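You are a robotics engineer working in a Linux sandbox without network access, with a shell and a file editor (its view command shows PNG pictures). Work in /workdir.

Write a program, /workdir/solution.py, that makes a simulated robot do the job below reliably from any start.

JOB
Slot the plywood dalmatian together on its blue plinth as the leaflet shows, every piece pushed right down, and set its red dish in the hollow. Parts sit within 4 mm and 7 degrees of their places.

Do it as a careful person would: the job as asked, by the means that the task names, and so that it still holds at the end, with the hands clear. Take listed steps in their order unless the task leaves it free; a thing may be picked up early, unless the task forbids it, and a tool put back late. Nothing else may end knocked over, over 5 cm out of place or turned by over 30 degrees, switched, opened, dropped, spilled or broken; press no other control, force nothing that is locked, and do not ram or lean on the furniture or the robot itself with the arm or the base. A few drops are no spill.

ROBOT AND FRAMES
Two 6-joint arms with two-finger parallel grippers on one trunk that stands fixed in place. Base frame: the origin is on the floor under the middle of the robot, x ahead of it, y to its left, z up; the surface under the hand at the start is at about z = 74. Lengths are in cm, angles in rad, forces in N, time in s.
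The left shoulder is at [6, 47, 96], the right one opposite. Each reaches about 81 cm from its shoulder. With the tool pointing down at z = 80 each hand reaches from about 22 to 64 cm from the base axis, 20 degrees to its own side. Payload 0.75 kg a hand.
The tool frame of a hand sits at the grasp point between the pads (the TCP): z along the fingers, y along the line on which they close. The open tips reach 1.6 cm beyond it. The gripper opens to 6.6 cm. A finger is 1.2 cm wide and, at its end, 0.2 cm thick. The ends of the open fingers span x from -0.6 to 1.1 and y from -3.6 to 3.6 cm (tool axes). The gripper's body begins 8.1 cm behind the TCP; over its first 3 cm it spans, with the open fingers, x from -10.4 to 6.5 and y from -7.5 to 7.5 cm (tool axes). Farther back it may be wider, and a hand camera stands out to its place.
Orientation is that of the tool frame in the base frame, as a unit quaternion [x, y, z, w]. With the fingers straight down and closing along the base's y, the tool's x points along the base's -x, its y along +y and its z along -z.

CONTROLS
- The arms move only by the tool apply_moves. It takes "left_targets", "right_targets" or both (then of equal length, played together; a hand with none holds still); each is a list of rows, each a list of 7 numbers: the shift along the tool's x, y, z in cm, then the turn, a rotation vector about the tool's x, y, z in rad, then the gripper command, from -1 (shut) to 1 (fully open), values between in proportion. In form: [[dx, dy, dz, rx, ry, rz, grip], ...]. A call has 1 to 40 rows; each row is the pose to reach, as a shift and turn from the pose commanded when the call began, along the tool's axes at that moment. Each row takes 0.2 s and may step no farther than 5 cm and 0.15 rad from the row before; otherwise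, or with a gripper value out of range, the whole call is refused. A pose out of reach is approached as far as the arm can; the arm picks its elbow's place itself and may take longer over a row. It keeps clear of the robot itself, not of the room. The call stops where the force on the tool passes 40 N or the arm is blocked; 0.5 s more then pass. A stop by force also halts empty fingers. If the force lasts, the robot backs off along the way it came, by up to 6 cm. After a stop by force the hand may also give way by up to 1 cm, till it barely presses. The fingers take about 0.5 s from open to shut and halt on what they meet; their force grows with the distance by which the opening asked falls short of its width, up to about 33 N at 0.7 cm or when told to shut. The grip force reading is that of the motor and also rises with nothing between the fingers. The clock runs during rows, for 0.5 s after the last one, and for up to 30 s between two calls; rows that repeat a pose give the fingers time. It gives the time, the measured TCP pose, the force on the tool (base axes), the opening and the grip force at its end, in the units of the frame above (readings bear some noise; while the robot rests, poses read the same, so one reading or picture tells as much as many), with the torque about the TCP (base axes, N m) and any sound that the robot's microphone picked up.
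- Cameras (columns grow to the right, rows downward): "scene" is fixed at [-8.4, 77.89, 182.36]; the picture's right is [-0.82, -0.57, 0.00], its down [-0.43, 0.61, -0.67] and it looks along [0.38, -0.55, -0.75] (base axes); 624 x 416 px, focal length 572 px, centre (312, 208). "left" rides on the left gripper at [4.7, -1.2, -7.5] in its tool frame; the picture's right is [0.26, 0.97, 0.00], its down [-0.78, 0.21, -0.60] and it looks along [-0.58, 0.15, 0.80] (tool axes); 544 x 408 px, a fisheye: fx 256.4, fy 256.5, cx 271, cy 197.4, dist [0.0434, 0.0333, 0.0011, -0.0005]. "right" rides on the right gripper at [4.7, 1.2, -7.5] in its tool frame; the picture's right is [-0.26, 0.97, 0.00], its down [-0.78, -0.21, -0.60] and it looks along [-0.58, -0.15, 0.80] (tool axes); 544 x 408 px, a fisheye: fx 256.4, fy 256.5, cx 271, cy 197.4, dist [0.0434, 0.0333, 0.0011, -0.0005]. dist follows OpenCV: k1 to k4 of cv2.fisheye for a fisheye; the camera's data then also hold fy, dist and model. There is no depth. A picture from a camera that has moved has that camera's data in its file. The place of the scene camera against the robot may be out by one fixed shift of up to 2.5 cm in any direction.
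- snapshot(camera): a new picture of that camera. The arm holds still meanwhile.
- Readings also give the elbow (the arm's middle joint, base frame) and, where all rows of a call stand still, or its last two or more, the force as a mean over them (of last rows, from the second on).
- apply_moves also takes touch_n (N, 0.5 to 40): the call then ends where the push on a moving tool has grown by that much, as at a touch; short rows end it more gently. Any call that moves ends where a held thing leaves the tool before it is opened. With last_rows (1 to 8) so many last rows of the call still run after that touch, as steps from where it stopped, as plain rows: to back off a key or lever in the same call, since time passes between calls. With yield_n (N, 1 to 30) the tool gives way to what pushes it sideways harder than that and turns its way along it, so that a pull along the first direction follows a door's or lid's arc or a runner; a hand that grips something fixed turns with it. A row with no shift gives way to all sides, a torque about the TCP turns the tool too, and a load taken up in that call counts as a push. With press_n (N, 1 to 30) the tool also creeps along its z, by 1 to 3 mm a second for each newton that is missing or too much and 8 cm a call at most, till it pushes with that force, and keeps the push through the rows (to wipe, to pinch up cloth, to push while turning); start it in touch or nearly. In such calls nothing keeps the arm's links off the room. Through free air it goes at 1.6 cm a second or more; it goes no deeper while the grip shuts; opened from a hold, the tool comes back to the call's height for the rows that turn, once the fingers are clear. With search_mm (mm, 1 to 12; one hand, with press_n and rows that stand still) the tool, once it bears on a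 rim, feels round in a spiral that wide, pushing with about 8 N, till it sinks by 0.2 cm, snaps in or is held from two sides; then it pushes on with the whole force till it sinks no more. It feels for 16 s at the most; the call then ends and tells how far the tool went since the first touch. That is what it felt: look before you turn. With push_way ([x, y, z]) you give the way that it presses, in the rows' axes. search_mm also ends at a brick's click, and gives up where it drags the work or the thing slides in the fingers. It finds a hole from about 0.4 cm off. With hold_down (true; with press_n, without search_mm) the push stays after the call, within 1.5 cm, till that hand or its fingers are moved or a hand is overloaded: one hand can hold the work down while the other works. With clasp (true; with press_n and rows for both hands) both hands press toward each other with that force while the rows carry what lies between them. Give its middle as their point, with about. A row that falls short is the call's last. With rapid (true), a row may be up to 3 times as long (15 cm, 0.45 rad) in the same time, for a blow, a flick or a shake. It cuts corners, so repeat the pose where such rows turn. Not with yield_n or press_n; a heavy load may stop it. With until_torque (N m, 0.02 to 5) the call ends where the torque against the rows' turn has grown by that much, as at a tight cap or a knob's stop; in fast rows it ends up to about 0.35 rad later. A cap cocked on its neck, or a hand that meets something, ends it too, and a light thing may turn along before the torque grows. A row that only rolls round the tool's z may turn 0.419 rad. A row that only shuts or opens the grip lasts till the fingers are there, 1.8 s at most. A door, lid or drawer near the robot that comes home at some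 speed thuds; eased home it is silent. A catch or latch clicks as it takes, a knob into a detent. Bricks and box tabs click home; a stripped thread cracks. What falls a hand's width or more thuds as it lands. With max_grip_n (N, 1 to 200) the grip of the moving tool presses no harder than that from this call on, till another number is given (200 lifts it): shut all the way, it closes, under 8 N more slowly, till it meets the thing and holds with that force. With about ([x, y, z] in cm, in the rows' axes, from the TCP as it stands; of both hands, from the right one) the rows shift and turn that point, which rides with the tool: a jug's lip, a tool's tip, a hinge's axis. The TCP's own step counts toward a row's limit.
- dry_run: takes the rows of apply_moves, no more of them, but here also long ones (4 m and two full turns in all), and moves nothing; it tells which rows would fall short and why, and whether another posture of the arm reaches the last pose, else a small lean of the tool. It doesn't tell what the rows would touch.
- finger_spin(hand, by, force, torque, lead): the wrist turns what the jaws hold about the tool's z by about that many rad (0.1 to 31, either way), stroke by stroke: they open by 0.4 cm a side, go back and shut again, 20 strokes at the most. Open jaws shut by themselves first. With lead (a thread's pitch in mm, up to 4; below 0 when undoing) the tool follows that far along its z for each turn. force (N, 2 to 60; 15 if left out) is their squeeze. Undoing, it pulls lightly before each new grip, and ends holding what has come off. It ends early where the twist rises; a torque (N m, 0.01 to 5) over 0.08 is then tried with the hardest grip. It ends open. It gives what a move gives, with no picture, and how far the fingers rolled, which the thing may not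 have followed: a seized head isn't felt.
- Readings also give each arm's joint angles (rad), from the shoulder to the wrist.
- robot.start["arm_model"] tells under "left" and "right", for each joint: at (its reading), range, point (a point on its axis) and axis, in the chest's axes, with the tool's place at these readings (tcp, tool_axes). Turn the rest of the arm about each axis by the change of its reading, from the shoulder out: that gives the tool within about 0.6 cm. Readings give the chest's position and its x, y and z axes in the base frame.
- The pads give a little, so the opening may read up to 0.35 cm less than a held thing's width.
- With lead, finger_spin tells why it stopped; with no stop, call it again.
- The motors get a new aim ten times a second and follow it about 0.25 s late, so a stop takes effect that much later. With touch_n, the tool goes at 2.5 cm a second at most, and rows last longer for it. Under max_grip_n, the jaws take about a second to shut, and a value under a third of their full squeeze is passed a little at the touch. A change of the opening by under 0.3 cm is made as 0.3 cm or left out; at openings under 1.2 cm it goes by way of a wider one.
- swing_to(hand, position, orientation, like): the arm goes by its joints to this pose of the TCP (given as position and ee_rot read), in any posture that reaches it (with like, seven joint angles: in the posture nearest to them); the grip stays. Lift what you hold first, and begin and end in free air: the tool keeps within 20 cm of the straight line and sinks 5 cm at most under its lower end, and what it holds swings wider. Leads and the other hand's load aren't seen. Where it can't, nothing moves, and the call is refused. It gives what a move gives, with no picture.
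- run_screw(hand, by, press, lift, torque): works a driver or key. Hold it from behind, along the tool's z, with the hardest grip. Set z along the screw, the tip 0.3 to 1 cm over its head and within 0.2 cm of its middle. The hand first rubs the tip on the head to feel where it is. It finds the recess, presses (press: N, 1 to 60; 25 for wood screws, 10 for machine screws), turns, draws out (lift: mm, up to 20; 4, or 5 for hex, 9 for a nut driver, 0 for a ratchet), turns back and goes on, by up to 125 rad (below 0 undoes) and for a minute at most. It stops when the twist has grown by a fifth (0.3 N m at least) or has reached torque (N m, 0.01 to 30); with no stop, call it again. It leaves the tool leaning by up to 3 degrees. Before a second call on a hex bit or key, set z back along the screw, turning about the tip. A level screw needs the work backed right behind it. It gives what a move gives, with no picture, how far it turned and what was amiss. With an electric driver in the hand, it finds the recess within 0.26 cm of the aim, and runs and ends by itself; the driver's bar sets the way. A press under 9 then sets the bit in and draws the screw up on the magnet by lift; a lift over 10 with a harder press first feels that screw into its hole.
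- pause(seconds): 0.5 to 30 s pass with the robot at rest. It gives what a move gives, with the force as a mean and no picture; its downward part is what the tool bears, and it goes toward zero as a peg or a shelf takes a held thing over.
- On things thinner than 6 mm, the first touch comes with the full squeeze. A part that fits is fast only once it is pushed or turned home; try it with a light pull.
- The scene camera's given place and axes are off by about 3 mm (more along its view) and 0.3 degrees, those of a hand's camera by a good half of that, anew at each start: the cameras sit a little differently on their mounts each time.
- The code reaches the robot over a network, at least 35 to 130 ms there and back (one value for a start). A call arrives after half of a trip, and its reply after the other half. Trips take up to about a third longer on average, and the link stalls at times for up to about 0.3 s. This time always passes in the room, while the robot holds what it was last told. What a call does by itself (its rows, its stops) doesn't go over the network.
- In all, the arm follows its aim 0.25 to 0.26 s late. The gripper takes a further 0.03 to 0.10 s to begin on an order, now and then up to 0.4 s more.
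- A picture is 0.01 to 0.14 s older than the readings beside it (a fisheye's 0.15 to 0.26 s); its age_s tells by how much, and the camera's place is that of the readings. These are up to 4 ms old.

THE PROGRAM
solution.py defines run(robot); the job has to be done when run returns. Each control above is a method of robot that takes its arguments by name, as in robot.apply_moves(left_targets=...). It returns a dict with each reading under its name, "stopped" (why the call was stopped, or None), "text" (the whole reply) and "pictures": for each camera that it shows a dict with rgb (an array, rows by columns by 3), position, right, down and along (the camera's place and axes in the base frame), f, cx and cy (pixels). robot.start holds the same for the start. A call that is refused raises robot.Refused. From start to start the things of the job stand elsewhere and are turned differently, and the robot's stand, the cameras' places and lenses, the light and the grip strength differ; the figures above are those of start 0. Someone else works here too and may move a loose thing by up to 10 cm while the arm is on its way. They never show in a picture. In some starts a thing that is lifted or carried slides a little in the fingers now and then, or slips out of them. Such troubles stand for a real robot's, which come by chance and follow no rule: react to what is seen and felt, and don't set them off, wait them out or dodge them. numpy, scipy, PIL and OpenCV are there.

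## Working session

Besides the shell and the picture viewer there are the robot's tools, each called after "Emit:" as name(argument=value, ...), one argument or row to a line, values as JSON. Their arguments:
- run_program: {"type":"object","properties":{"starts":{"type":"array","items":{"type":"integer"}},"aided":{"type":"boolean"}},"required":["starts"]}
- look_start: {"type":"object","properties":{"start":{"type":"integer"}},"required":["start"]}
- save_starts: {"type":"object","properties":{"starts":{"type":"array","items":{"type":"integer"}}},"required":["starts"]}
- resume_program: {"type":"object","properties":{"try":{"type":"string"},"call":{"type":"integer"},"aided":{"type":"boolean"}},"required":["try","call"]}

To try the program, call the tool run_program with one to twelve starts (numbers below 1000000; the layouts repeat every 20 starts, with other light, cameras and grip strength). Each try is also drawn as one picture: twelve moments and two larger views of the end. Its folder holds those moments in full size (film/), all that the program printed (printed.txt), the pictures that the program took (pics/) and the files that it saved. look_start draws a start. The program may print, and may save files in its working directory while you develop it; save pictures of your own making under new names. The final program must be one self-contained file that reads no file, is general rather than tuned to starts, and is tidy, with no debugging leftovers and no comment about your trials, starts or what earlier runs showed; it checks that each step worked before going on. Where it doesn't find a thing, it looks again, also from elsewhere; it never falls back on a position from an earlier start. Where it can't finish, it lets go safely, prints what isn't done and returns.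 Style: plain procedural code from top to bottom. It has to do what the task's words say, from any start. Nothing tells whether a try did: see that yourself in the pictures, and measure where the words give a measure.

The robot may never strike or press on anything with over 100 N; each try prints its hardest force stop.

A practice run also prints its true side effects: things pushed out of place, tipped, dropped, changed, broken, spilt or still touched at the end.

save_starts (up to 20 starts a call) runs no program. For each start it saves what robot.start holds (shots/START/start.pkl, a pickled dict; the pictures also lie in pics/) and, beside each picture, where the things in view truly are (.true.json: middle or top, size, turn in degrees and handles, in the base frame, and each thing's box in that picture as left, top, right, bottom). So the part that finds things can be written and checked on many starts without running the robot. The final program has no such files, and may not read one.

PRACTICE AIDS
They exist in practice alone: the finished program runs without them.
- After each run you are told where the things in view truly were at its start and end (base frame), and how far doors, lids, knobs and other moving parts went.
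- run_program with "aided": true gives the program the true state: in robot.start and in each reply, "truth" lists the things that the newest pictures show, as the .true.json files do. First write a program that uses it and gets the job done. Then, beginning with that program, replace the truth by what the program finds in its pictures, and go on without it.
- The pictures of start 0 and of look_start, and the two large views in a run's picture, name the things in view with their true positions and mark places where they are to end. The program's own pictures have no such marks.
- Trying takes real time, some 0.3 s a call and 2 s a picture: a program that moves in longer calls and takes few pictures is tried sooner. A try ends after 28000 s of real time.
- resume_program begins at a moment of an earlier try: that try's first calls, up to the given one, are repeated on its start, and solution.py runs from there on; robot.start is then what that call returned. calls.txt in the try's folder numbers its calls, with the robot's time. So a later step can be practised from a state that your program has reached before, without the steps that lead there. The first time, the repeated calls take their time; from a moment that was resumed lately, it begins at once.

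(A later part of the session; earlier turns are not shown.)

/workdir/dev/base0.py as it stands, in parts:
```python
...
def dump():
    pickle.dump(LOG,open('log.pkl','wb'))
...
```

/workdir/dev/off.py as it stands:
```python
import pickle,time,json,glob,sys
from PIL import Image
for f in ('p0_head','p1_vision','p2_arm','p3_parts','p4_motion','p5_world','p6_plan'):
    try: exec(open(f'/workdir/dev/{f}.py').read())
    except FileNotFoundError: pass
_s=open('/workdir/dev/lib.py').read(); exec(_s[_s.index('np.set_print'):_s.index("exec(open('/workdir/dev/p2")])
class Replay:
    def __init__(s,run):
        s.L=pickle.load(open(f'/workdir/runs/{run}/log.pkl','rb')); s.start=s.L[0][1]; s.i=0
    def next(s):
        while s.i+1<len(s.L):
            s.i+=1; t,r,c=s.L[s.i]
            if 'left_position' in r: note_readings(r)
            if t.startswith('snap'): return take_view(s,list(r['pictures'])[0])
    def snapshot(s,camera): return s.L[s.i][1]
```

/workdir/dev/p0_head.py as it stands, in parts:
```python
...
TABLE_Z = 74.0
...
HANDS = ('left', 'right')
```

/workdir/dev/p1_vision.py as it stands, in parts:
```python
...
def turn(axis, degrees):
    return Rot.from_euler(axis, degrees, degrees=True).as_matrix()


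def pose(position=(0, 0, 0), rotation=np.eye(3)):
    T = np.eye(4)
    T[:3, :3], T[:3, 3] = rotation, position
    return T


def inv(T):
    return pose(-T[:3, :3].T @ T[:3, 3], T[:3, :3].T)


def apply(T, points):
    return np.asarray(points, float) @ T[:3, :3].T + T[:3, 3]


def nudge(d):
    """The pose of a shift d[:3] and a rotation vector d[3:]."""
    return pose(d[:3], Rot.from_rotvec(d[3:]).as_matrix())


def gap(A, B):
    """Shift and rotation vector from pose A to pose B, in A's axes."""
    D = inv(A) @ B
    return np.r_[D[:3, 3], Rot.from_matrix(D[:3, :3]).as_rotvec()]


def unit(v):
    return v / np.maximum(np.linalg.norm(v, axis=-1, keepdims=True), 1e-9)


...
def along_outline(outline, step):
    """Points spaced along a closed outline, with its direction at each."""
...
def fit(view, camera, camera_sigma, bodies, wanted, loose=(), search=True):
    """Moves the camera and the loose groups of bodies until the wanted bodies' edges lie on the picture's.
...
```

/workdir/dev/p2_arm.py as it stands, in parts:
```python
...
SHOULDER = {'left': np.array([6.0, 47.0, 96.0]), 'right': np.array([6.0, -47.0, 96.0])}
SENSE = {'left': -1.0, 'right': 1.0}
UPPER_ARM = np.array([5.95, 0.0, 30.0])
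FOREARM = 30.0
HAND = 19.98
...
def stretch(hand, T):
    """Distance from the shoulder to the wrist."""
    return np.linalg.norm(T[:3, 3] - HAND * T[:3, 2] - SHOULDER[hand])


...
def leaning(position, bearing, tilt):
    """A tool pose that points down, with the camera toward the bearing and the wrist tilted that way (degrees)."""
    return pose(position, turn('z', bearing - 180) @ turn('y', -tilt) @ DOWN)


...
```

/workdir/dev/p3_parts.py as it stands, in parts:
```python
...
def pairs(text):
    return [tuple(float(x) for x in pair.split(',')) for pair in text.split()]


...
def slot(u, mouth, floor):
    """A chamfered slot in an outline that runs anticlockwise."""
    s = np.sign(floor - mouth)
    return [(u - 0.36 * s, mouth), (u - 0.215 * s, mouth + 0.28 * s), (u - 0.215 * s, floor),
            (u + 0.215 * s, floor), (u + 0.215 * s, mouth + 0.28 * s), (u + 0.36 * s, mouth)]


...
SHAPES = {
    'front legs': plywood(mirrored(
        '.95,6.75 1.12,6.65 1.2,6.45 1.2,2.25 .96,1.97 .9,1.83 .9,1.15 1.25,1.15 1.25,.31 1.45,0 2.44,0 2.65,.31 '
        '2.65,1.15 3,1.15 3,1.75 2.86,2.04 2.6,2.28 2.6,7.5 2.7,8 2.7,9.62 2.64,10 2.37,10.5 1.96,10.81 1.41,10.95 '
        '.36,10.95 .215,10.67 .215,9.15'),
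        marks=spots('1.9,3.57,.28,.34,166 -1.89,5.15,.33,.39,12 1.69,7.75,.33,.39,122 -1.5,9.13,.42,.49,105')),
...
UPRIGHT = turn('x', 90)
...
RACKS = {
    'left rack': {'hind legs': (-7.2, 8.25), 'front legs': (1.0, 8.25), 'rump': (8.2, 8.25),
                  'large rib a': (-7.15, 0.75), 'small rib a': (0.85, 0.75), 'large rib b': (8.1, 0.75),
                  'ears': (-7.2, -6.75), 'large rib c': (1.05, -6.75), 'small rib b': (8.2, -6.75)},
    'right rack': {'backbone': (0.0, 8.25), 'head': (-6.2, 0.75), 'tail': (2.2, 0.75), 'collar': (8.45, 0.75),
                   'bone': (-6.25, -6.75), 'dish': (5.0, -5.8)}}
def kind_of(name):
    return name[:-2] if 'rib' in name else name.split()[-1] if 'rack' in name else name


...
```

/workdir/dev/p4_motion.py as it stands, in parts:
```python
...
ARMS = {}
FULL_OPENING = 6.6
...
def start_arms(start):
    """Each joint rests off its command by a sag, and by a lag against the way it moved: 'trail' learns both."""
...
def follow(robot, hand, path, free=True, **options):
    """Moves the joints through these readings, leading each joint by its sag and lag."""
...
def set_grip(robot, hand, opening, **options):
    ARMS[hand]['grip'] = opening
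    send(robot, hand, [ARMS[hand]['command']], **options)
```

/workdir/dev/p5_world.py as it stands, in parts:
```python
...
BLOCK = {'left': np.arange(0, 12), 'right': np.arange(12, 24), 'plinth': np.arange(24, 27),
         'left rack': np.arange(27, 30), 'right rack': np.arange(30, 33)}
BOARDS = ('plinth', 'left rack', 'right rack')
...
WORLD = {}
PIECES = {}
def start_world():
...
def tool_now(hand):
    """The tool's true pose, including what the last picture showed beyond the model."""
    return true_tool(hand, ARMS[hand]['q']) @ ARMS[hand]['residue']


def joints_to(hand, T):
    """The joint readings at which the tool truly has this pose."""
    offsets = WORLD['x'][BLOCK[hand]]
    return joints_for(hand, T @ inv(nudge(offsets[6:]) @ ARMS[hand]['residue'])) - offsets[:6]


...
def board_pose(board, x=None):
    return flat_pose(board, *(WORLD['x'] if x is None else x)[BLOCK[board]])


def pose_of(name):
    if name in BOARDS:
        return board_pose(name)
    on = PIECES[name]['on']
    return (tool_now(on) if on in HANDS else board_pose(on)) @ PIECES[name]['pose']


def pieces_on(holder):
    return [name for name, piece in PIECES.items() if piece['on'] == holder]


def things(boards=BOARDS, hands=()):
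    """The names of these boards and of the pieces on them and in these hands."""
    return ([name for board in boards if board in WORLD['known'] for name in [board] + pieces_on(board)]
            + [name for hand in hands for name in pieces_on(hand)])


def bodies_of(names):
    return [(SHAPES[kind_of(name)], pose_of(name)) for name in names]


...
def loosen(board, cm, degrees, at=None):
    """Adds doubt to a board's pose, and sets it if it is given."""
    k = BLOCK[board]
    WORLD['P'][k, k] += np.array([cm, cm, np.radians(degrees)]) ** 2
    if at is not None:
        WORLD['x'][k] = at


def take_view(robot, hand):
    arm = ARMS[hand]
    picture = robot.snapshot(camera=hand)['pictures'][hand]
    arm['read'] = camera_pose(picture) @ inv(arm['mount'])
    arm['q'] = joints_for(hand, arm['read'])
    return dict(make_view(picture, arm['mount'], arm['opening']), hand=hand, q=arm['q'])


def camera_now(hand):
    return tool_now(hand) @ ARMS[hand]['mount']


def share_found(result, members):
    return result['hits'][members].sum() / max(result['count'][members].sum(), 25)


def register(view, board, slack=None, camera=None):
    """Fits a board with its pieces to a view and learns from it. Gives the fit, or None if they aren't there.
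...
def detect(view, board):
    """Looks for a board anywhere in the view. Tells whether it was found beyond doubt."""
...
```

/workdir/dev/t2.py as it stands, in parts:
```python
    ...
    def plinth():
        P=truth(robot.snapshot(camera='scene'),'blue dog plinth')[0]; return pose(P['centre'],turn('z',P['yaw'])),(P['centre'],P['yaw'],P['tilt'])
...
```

```bash
cd /workdir/dev; cat >> p3_parts.py <<'E'


# The leaflet's steps. For each piece: its place (u, z) on the plinth, the pieces it slots into, and how far
# above its place it first meets them.
STEPS = {
    'dish': (-11.17, 2.05, (), 0.55),
    'front legs': (-6.4, 0.25, (), 1.15),
    'hind legs': (6.8, 0.25, (), 1.15),
    'backbone': (-0.4, 7.4, ('front legs', 'hind legs'), 3.8),
    'large rib a': (-4.2, 6.4, ('backbone',), 5.0),
    'large rib b': (-2.0, 6.4, ('backbone',), 5.0),
    'large rib c': (0.2, 6.4, ('backbone',), 5.0),
    'small rib a': (2.4, 7.6, ('backbone',), 3.8),
    'small rib b': (4.6, 7.6, ('backbone',), 3.8),
    'collar': (-8.8, 11.2, ('backbone',), 2.6),
    'rump': (9.0, 7.2, ('backbone',), 3.2),
    'tail': (9.47, 10.35, ('rump',), 2.35),
    'head': (-10.72, 13.7, ('collar',), 2.6),
    'bone': (-12.99, 16.64, ('head',), 1.15),
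    'ears': (-9.19, 16.75, ('head',), 2.73)}
LENGTHWISE = ('backbone', 'tail', 'head')
HOLLOW_V = -3.29

# Where the fingertips go on each kind of piece: (u, v, the way along u that the wrist leans).
GRIPS = {
    'front legs': [(0.3, 8.0, 1)], 'hind legs': [(0.3, 8.0, 1)], 'large rib': [(1.2, 4.0, 1)],
    'small rib': [(1.1, 2.7, 1)], 'collar': [(0.7, 3.2, 1)], 'rump': [(0.5, 3.8, 1)], 'ears': [(1.2, 2.2, 1)],
    'bone': [(2.0, 1.6, 1)], 'head': [(0.3, 4.0, -1), (2.2, 4.0, 1)], 'tail': [(1.2, 3.3, -1), (0.5, 3.3, 1)],
    'backbone': [(0.2, 1.9, -1), (-2.0, 1.9, -1), (-6.9, 4.4, -1), (-1.2, 1.9, 1), (3.2, 1.9, 1), (5.5, 1.9, 1)]}
FINGERTIP = np.array([0.45, 0.0, 1.65])


def seated(name, way=1):
    """A piece's pose on the plinth; a piece that stands across the dog may face either way."""
    u, z = STEPS[name][:2]
    if name == 'dish':
        return pose((u, HOLLOW_V, z), turn('z', way))
    return pose((u, 0, z), UPRIGHT if name in LENGTHWISE else turn('z', 90 * way) @ UPRIGHT)


def hand_for(name):
    return 'left' if name in RACKS['left rack'] else 'right'
E
cat > p6_plan.py <<'E'


# ---------------------------------------------------------------- reach and room

FULL_STRETCH = np.linalg.norm(UPPER_ARM) + FOREARM
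HAND_BOXES = [((2.8, -3.5, -11), (7.0, 3.5, -6.8)), ((-10.4, -7.5, -11.1), (6.5, 7.5, -8.1)),
              ((-5, -5, -25), (5, 5, -11))]
FINGER_BOXES = [((-0.25, -0.55, 0.9), (1.05, 0.55, 1.7)), ((-0.7, -1, -0.3), (1.35, 1, 0.9)),
                ((-1.3, -1.55, -1.7), (1.7, 1.55, -0.3)), ((-1.8, -2.1, -3.2), (2.1, 2.1, -1.7)),
                ((-2.8, -3.6, -8.1), (2.8, 3.6, -3.2))]
CORNERS = np.array([(x, y, z) for x in (0, 1) for y in (0, 1) for z in (0, 1)])


def raised(T, cm):
    return pose((0, 0, cm)) @ T


def spare_reach(hand, T):
    """How much farther the arm could stretch at this pose; negative if a joint can't do it."""
    q = joints_to(hand, T)
    if not (-1.7 < q[1] < 1.19 and q[2] < 2.8 and abs(q[3]) < 2.8 and 0.25 < q[4] < 2.15 and abs(q[5]) < 2.9):
        return -9.0
    return FULL_STRETCH - stretch(hand, T @ inv(nudge(WORLD['x'][BLOCK[hand]][6:])))


def outer_points(kind):
    shape = SHAPES[kind]
    if kind in ('plinth', 'rack'):
        u, v = np.meshgrid(*np.linspace(shape['low'], shape['high'], 16).T[:2])
        return np.c_[u.ravel(), v.ravel(), np.full(u.size, shape['high'][2])]
    line = along_outline(shape['outline'], 0.8)[0]
    return np.c_[line, np.full(len(line), 1.2 if kind == 'dish' else 0)]


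OUTER_POINTS = {kind: outer_points(kind) for kind in SHAPES}


def cloud_of(placed):
    """Points on these (name, pose) pairs."""
    return np.concatenate([apply(T, OUTER_POINTS[kind_of(name)]) for name, T in placed] + [np.zeros((1, 3))])


def cloud_now():
    return cloud_of([(name, pose_of(name)) for name in things()])


def finger_boxes(opening):
    return [(np.add(low, (0, -opening / 2, 0)), np.add(high, (0, opening / 2, 0))) for low, high in FINGER_BOXES]


def room(T, boxes, cloud):
    """The least distance from these boxes, given in the frame T, to the points, the table and the leaflet."""
    low, high = np.array(boxes, float).transpose(1, 0, 2)
    points = apply(inv(T), cloud)[:, None]
    beyond = np.maximum(low - points, points - high)
    distance = np.linalg.norm(np.maximum(beyond, 0), axis=2) + np.minimum(beyond.max(2), 0)
    corners = apply(T, (low[:, None] + CORNERS * (high - low)[:, None]).reshape(-1, 3)) - (0, 0, TABLE_Z)
    return min(distance.min(), corners[:, 2].min(), (WORLD['back'] + 0.45 * corners[:, 2] - corners[:, 0]).min())


def room_now(hand, T, cloud):
    """The room round the hand and what it holds, were the tool at T."""
    least = room(T, HAND_BOXES + finger_boxes(ARMS[hand]['opening']), cloud)
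    for name in pieces_on(hand):
        shape = SHAPES[kind_of(name)]
        least = min(least, room(T @ PIECES[name]['pose'], [(shape['low'], shape['high'])], cloud))
    return least


def within_reach(hand, T):
    """The pose, drawn level toward the shoulder as far as the arm needs."""
    T = T.copy()
    for _ in range(60):
        if stretch(hand, T) < FULL_STRETCH - 0.7:
            break
        T[:2, 3] += 0.5 * unit((SHOULDER[hand] - T[:3, 3] + HAND * T[:3, 2])[:2])
    return T


def straight(hand, A, B, step=2.0):
    """Joint readings along the straight line from one true pose of the tool to another."""
    d = gap(A, B)
    n = int(max(np.linalg.norm(d[:3]) / step, np.linalg.norm(d[3:]) / 0.1)) + 1
    return [joints_to(hand, A @ nudge(d * k / n)) for k in range(1, n + 1)]


def go(robot, hand, T, step=2.0, **options):
    return follow(robot, hand, straight(hand, tool_now(hand), T, step), **options)


def travel(robot, hand, goal):
    """Goes up, across and down to the goal, as low as keeps the hand and its load clear of things."""
    start, cloud = tool_now(hand), cloud_now()
    ends = [(T[:3, 3], room_now(hand, T, cloud)) for T in (start, goal)]
    best = (-np.inf, None)
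    for height in max(start[2, 3], goal[2, 3]) + np.array([0, 2, 4, 7, 10, 14, 18]):
        A, B = (within_reach(hand, raised(T, height - T[2, 3])) for T in (start, goal))
        a, b = joints_to(hand, A), joints_to(hand, B)
        n = int(max(np.abs(b - a)[:3].max() / 0.06, np.abs(b - a).max() / 0.11)) + 1
        path = straight(hand, start, A) + list(np.linspace(a, b, n + 1)[1:]) + straight(hand, B, goal)
        spare = min(room_now(hand, T, cloud) - min([2.5] + [gone + 0.2 * np.linalg.norm(T[:3, 3] - at) - 0.3
                                                            for at, gone in ends])
                    for T in (true_tool(hand, q) for q in path))
        best = max(best, (spare, path), key=lambda item: item[0])
        if spare > 0:
            break
    return follow(robot, hand, best[1])


def settle(robot, hand, T, point, tolerance, tries=4):
    """Corrects until this point of the tool is level within the tolerance of where it should be."""
    for _ in range(tries):
        miss = apply(T, point) - apply(tool_now(hand), point)
        if np.linalg.norm(miss * (1, 1, 0.5)) < tolerance:
            return True
        follow(robot, hand, [joints_to(hand, T)])
    return False


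# ---------------------------------------------------------------- choosing grips

def grips_for(name):
    """Poses of the tool in the piece's own axes, each with its tilt."""
    if name == 'dish':
        tools = [(leaning((0, 0, 0.35), bearing, tilt), tilt) for bearing in range(0, 360, 20) for tilt in (10, 20, 30)]
    else:
        grips = GRIPS[kind_of(name)]
        grips = grips if name in LENGTHWISE else grips + [(-u, v, -way) for u, v, way in grips]
        tools = [(pose(rotation=UPRIGHT.T) @ leaning((u, 0, v), 90 - 90 * way, tilt), tilt)
                 for u, v, way in grips for tilt in range(5, 45, 5)]
    return [(T @ pose(-FINGERTIP), tilt) for T, tilt in tools]


def lift_clear(name, grip):
    """How far above its grip the hand has to be for the fingertips to clear the piece."""
    top = 1.2 if name == 'dish' else SHAPES[kind_of(name)]['high'][1]
    tip = apply(grip, FINGERTIP)[2 if name == 'dish' else 1]
    return top - tip + 1.0


def ways_to_place(name):
    """The grips that suit both the rack and the dog so far, with the tool's seated pose on the plinth."""
    hand, order = hand_for(name), list(STEPS)
    earlier = order[:order.index(name)]
    rack = PIECES[name]['on']
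    on_rack = cloud_of([(other, pose_of(other)) for other in things([rack]) if other not in earlier + [name]])
    on_dog = cloud_of([(other, board_pose('plinth') @ seated(other)) for other in earlier]
                      + [('plinth', board_pose('plinth'))])
    boxes = HAND_BOXES + FINGER_BOXES[3:]
    back, WORLD['back'] = WORLD['back'], np.inf
    ways = []
    for grip, tilt in grips_for(name):
        T = pose_of(name) @ grip
        reach = min(spare_reach(hand, T), spare_reach(hand, raised(T, lift_clear(name, grip))))
        free = min(room(T, boxes, on_rack), room(T, HAND_BOXES, cloud_of([(name, pose_of(name))])))
        for way in range(0, 360, 20) if name == 'dish' else (1,) if name in LENGTHWISE else (1, -1):
            seat = seated(name, way)
            if free > 0.5 and reach > -8 and room(board_pose('plinth') @ seat @ grip, boxes, on_dog) > 0.5:
                ways.append({'grip': grip, 'seat': seat, 'tilt': tilt, 'reach': reach})
    WORLD['back'] = back
    return ways


def best_way(name):
    """The grip and seat that the arm reaches with most ease, or None."""
    hand, best = hand_for(name), (-np.inf, None)
    for way in ways_to_place(name):
        T = board_pose('plinth') @ way['seat'] @ way['grip']
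        reach = min(way['reach'], spare_reach(hand, T), spare_reach(hand, raised(T, STEPS[name][3] + 1.2)))
        ease = -8 * np.exp(-reach / 2) - abs(way['tilt'] - 25) / 10 - 0.1 * abs(way['grip'][0, 3])
        if reach > 0.2:
            best = max(best, (ease, dict(way, spare=reach)), key=lambda item: item[0])
    return best[1]
E
cat > p8_build.py <<'E'


# ---------------------------------------------------------------- building

SLOT_PLAY = np.r_[0.1, 0.05, 0.05, np.radians([1.0, 0.5, 0.7])]
SEAT_PLAY = np.r_[0.08, 0.05, 0.08, np.radians([1.0, 0.7, 0.7])]


def see_held(view, name, slip=1.0):
    """Fits the held piece to the view and keeps its pose in the hand. Gives the share of its edges found."""
    hand = view['hand']
    names = things(hands=[hand])
    k, tool = names.index(name), tool_now(hand)
    sigma = np.r_[0.15 * slip, 0.12, 0.15 * slip, np.radians([0.6, 2.5 * slip, 0.6])]
    if name == 'dish':
        sigma[3] = np.radians(2)
    result = fit(view, camera_now(hand), np.zeros(6), bodies_of(names), [k], [(tool @ pose((0.4, 0, 0.8)), [k], sigma)],
                 search=slip > 1)
    found = share_found(result, [k])
    DEBUG('held', view, result, found, gap(PIECES[name]['pose'], inv(tool) @ result['bodies'][k][1]))
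    if found > 0.5:
        PIECES[name]['pose'] = inv(tool) @ result['bodies'][k][1]
    return found


def pick(robot, name, grip):
    hand, rack = hand_for(name), PIECES[name]['on']
    ARMS[hand]['grip'] = FULL_OPENING if name == 'dish' else 2.4
    travel(robot, hand, raised(pose_of(name) @ grip, lift_clear(name, grip)))
    view = take_view(robot, hand)
    result = register(view, rack, {name: SLOT_PLAY})
    DEBUG('rack', view, result)
    if result is None:
        return False
    PIECES[name]['pose'] = result['poses'][name]
    T = pose_of(name) @ grip
    go(robot, hand, T, 1.2)
    settle(robot, hand, T, FINGERTIP, 0.18)
    DEBUG('at grip', gap(T, tool_now(hand)))
    set_grip(robot, hand, 0, max_grip_n=15 if name == 'dish' else 200)
    PIECES[name] = {'on': hand, 'pose': inv(tool_now(hand)) @ pose_of(name)}
    if name != 'dish':
        PIECES[name]['pose'][1, 3] = 0
    loosen(rack, 0.15, 0.5)
    go(robot, hand, raised(tool_now(hand), 2.5), 0.8, free=False)
    DEBUG('opening', ARMS[hand]['opening'])
    see_held(take_view(robot, hand), name)
    return ARMS[hand]['opening'] > 0.15


def aim(robot, name, seat):
    """Looks at the held piece and its slot. Gives the pose in which the tool has it seated, or None."""
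    hand, receivers = hand_for(name), STEPS[name][2]
    view = take_view(robot, hand)
    see_held(view, name)
    result = register(view, 'plinth', {other: SEAT_PLAY for other in receivers})
    DEBUG('dog', view, result)
    if result is None:
        return None
    return board_pose('plinth') @ seat @ inv(PIECES[name]['pose'])


def insert(robot, name, seat):
    hand, entry = hand_for(name), STEPS[name][3]
    T = board_pose('plinth') @ seat @ inv(PIECES[name]['pose'])
    travel(robot, hand, raised(T, entry + 1.2))
    for attempt in range(4):
        T = aim(robot, name, seat)
        go(robot, hand, raised(T, entry + 0.5), 0.6)
        T = aim(robot, name, seat)
        point = PIECES[name]['pose'][:3, 3]
        def off():
            return apply(inv(board_pose('plinth')), apply(tool_now(hand), point)) - seat[:3, 3]
        settle(robot, hand, raised(T, entry + 0.4), point, 0.1, 6)
        DEBUG('hover', off())
        for height in list(np.arange(entry - 0.5, 0, -0.7)) + [-0.3, -0.8]:
            go(robot, hand, raised(T, height), 0.4, free=False)
            DEBUG('down', round(height, 2), off(), FORCE(hand))
            if off()[2] > max(height, 0) + 0.8:
                break
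        else:
            break
        go(robot, hand, raised(T, entry + 1), 0.8, free=False)
    view = take_view(robot, hand)
    see_held(view, name)
    set_grip(robot, hand, 5.8 if name == 'dish' else 1.5)
    grip = inv(PIECES[name]['pose'])
    PIECES[name] = {'on': 'plinth', 'pose': seat}
    go(robot, hand, raised(tool_now(hand), lift_clear(name, grip) + 1), 1.0, free=False)
    view = take_view(robot, hand)
    result = register(view, 'plinth', {name: np.r_[0.1, 0.4, 0.1, np.radians([1.5, 1, 3])]})
    DEBUG('placed', view, result, result and gap(seat, result['poses'][name]))


def park(robot, hand):
    travel(robot, hand, leaning((24, -38 * SENSE[hand], 104), 180, 0))


def survey(robot):
    WORLD['back'] = 90
    for hand in HANDS:
        park(robot, hand)
    for hand in HANDS:
        side = -SENSE[hand]
        for (x, y, z), swing, tilt in [((38, 32, 104), 0, -10), ((30, 14, 103), -30, 10), ((36, 4, 100), -50, 15),
                                       ((40, 14, 102), 10, -5)]:
            travel(robot, hand, leaning((x, side * y, z), 180 + side * swing, tilt))
            view = take_view(robot, hand)
            for board in (hand + ' rack', 'plinth'):
                register(view, board) if board in WORLD['known'] else detect(view, board)
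        park(robot, hand)
E
cat > tlog.py <<'E'


import pickle, time, traceback
np.set_printoptions(precision=2,suppress=True,linewidth=200)
LOG=[]; OUT=open('debug.txt','w'); LAST={}; FITS=[]
def DEBUG(*a):
    out=[]
    for x in a:
        if isinstance(x,dict) and 'picture' in x: out.append(f'#{len(LOG)-1}')
        elif isinstance(x,dict) and 'hits' in x:
            FITS.append((len(LOG)-1,a[0],x.get('pixel'),x.get('hit')))
            out.append(f"[{int(x['hits'].sum())}/{int(x['count'].sum())} s{x.get('surprise',0):.0f} d{np.sqrt(np.diag(x['doubt']))[-6:]*[1,1,1,57,57,57]}]")
        elif isinstance(x,np.ndarray) and x.shape==(6,): out.append(str(x*[1,1,1,57.3,57.3,57.3]))
        elif isinstance(x,float): out.append(f'{x:.2f}')
        else: out.append(str(x))
    print(*out,file=OUT,flush=True)
def FORCE(h): return LAST[h+'_force']
def TRUTH(robot,name=None):
    r=robot.r.snapshot(camera='scene')
    return [(t['name'],t['centre'],t['yaw'],t['tilt']) for t in r.get('truth',[]) if name is None or t['name'].split()[-1] in name]
class Spy:
    def __init__(s,robot): s.r=robot; s.start=robot.start; s.Refused=robot.Refused; LOG.append(('start',dict(robot.start),{})); s.tag=''
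    def __getattr__(s,name):
        f=getattr(s.r,name)
        def g(**kw):
            r=f(**kw); LOG.append(('snap '+s.tag if name=='snapshot' else name,dict(r),{h:ARMS[h]['command'].copy() for h in ARMS}))
            if name!='snapshot': LAST.update(r)
            if name=='apply_moves':
                odd=[l for l in r['text'].split('\n') if ': [' not in l and 'width' not in l and 'grasp_force' not in l and 'clock' not in l]
                if odd: DEBUG('NOTE',len(LOG)-1,r['stopped'],odd)
            return r
        return g
def run(robot):
    try: main(Spy(robot))
    except Exception: DEBUG(traceback.format_exc())
    finally: pickle.dump(LOG,open('log.pkl','wb')); pickle.dump(FITS,open('fits.pkl','wb'))
E
cat > t4.py <<'E'

def main(robot):
    start_arms(robot.start); start_world(); survey(robot)
    last=None
    for name in STEPS:
        way=best_way(name); hand=hand_for(name)
        DEBUG('=====',name,way and (way['tilt'],round(way['spare'],1),way['grip'][:3,3]),LAST['clock'])
        if way is None: continue
        if last and last!=hand: park(robot,last)
        last=hand
        if pick(robot,name,way['grip']): insert(robot,name,way['seat'])
    park(robot,last)
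E
cat > mk.sh <<'E'
cd /workdir/dev; cat p0_head.py p1_vision.py p2_arm.py p3_parts.py p4_motion.py p5_world.py p6_plan.py $(ls p7_*.py 2>/dev/null) p8_build.py tlog.py $1 > ../solution.py; python3 -m py_compile ../solution.py
E
sh mk.sh t4.py; cd ..; cat > /tmp/a.py <<'E'
exec(open('dev/off.py').read())
R=Replay('009_start7'); start_arms(R.start); start_world(); WORLD['back']=90
for b,p in zip(BOARDS,[(41.6,.6,.035),(38.5,31.5,-1.571),(38.9,-29,-1.64)]): loosen(b,0,0,p); WORLD['known'].add(b)
for name in STEPS:
    t=time.time(); W=ways_to_place(name); way=best_way(name)
    print(name,len(W),max(w['tilt'] for w in W),way and (way['tilt'],round(way['spare'],1),way['grip'][:3,3]),round(time.time()-t,1))
E
python3 /tmp/a.py
```

```text
dish 720 30 (20, np.float64(17.1), array([0.02, 0.14, 2.05])) 0.4
front legs 30 40 (25, np.float64(12.2), array([-0.59,  9.69,  0.  ])) 0.0
hind legs 32 40 (30, np.float64(4.9), array([-0.74,  9.65,  0.  ])) 0.0
backbone 40 40 (25, np.float64(5.7), array([-2.29,  3.59,  0.  ])) 0.1
large rib a 32 40 (25, np.float64(10.0), array([-1.49,  5.69,  0.  ])) 0.0
large rib b 32 40 (25, np.float64(8.7), array([-1.49,  5.69,  0.  ])) 0.0
large rib c 32 40 (25, np.float64(7.3), array([-1.49,  5.69,  0.  ])) 0.0
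small rib a 32 40 (25, np.float64(6.2), array([1.39, 4.39, 0.  ])) 0.0
small rib b 32 40 (25, np.float64(4.7), array([1.39, 4.39, 0.  ])) 0.0
collar 26 40 (25, np.float64(10.9), array([0.99, 4.89, 0.  ])) 0.0
rump 32 40 (40, np.float64(4.8), array([1.22, 5.35, 0.  ])) 0.0
tail 14 40 None 0.0
head 16 40 (25, np.float64(6.7), array([0.01, 5.69, 0.  ])) 0.0
bone 32 40 (25, np.float64(13.2), array([2.29, 3.29, 0.  ])) 0.0
ears 32 40 (25, np.float64(10.4), array([1.49, 3.89, 0.  ])) 0.0
```

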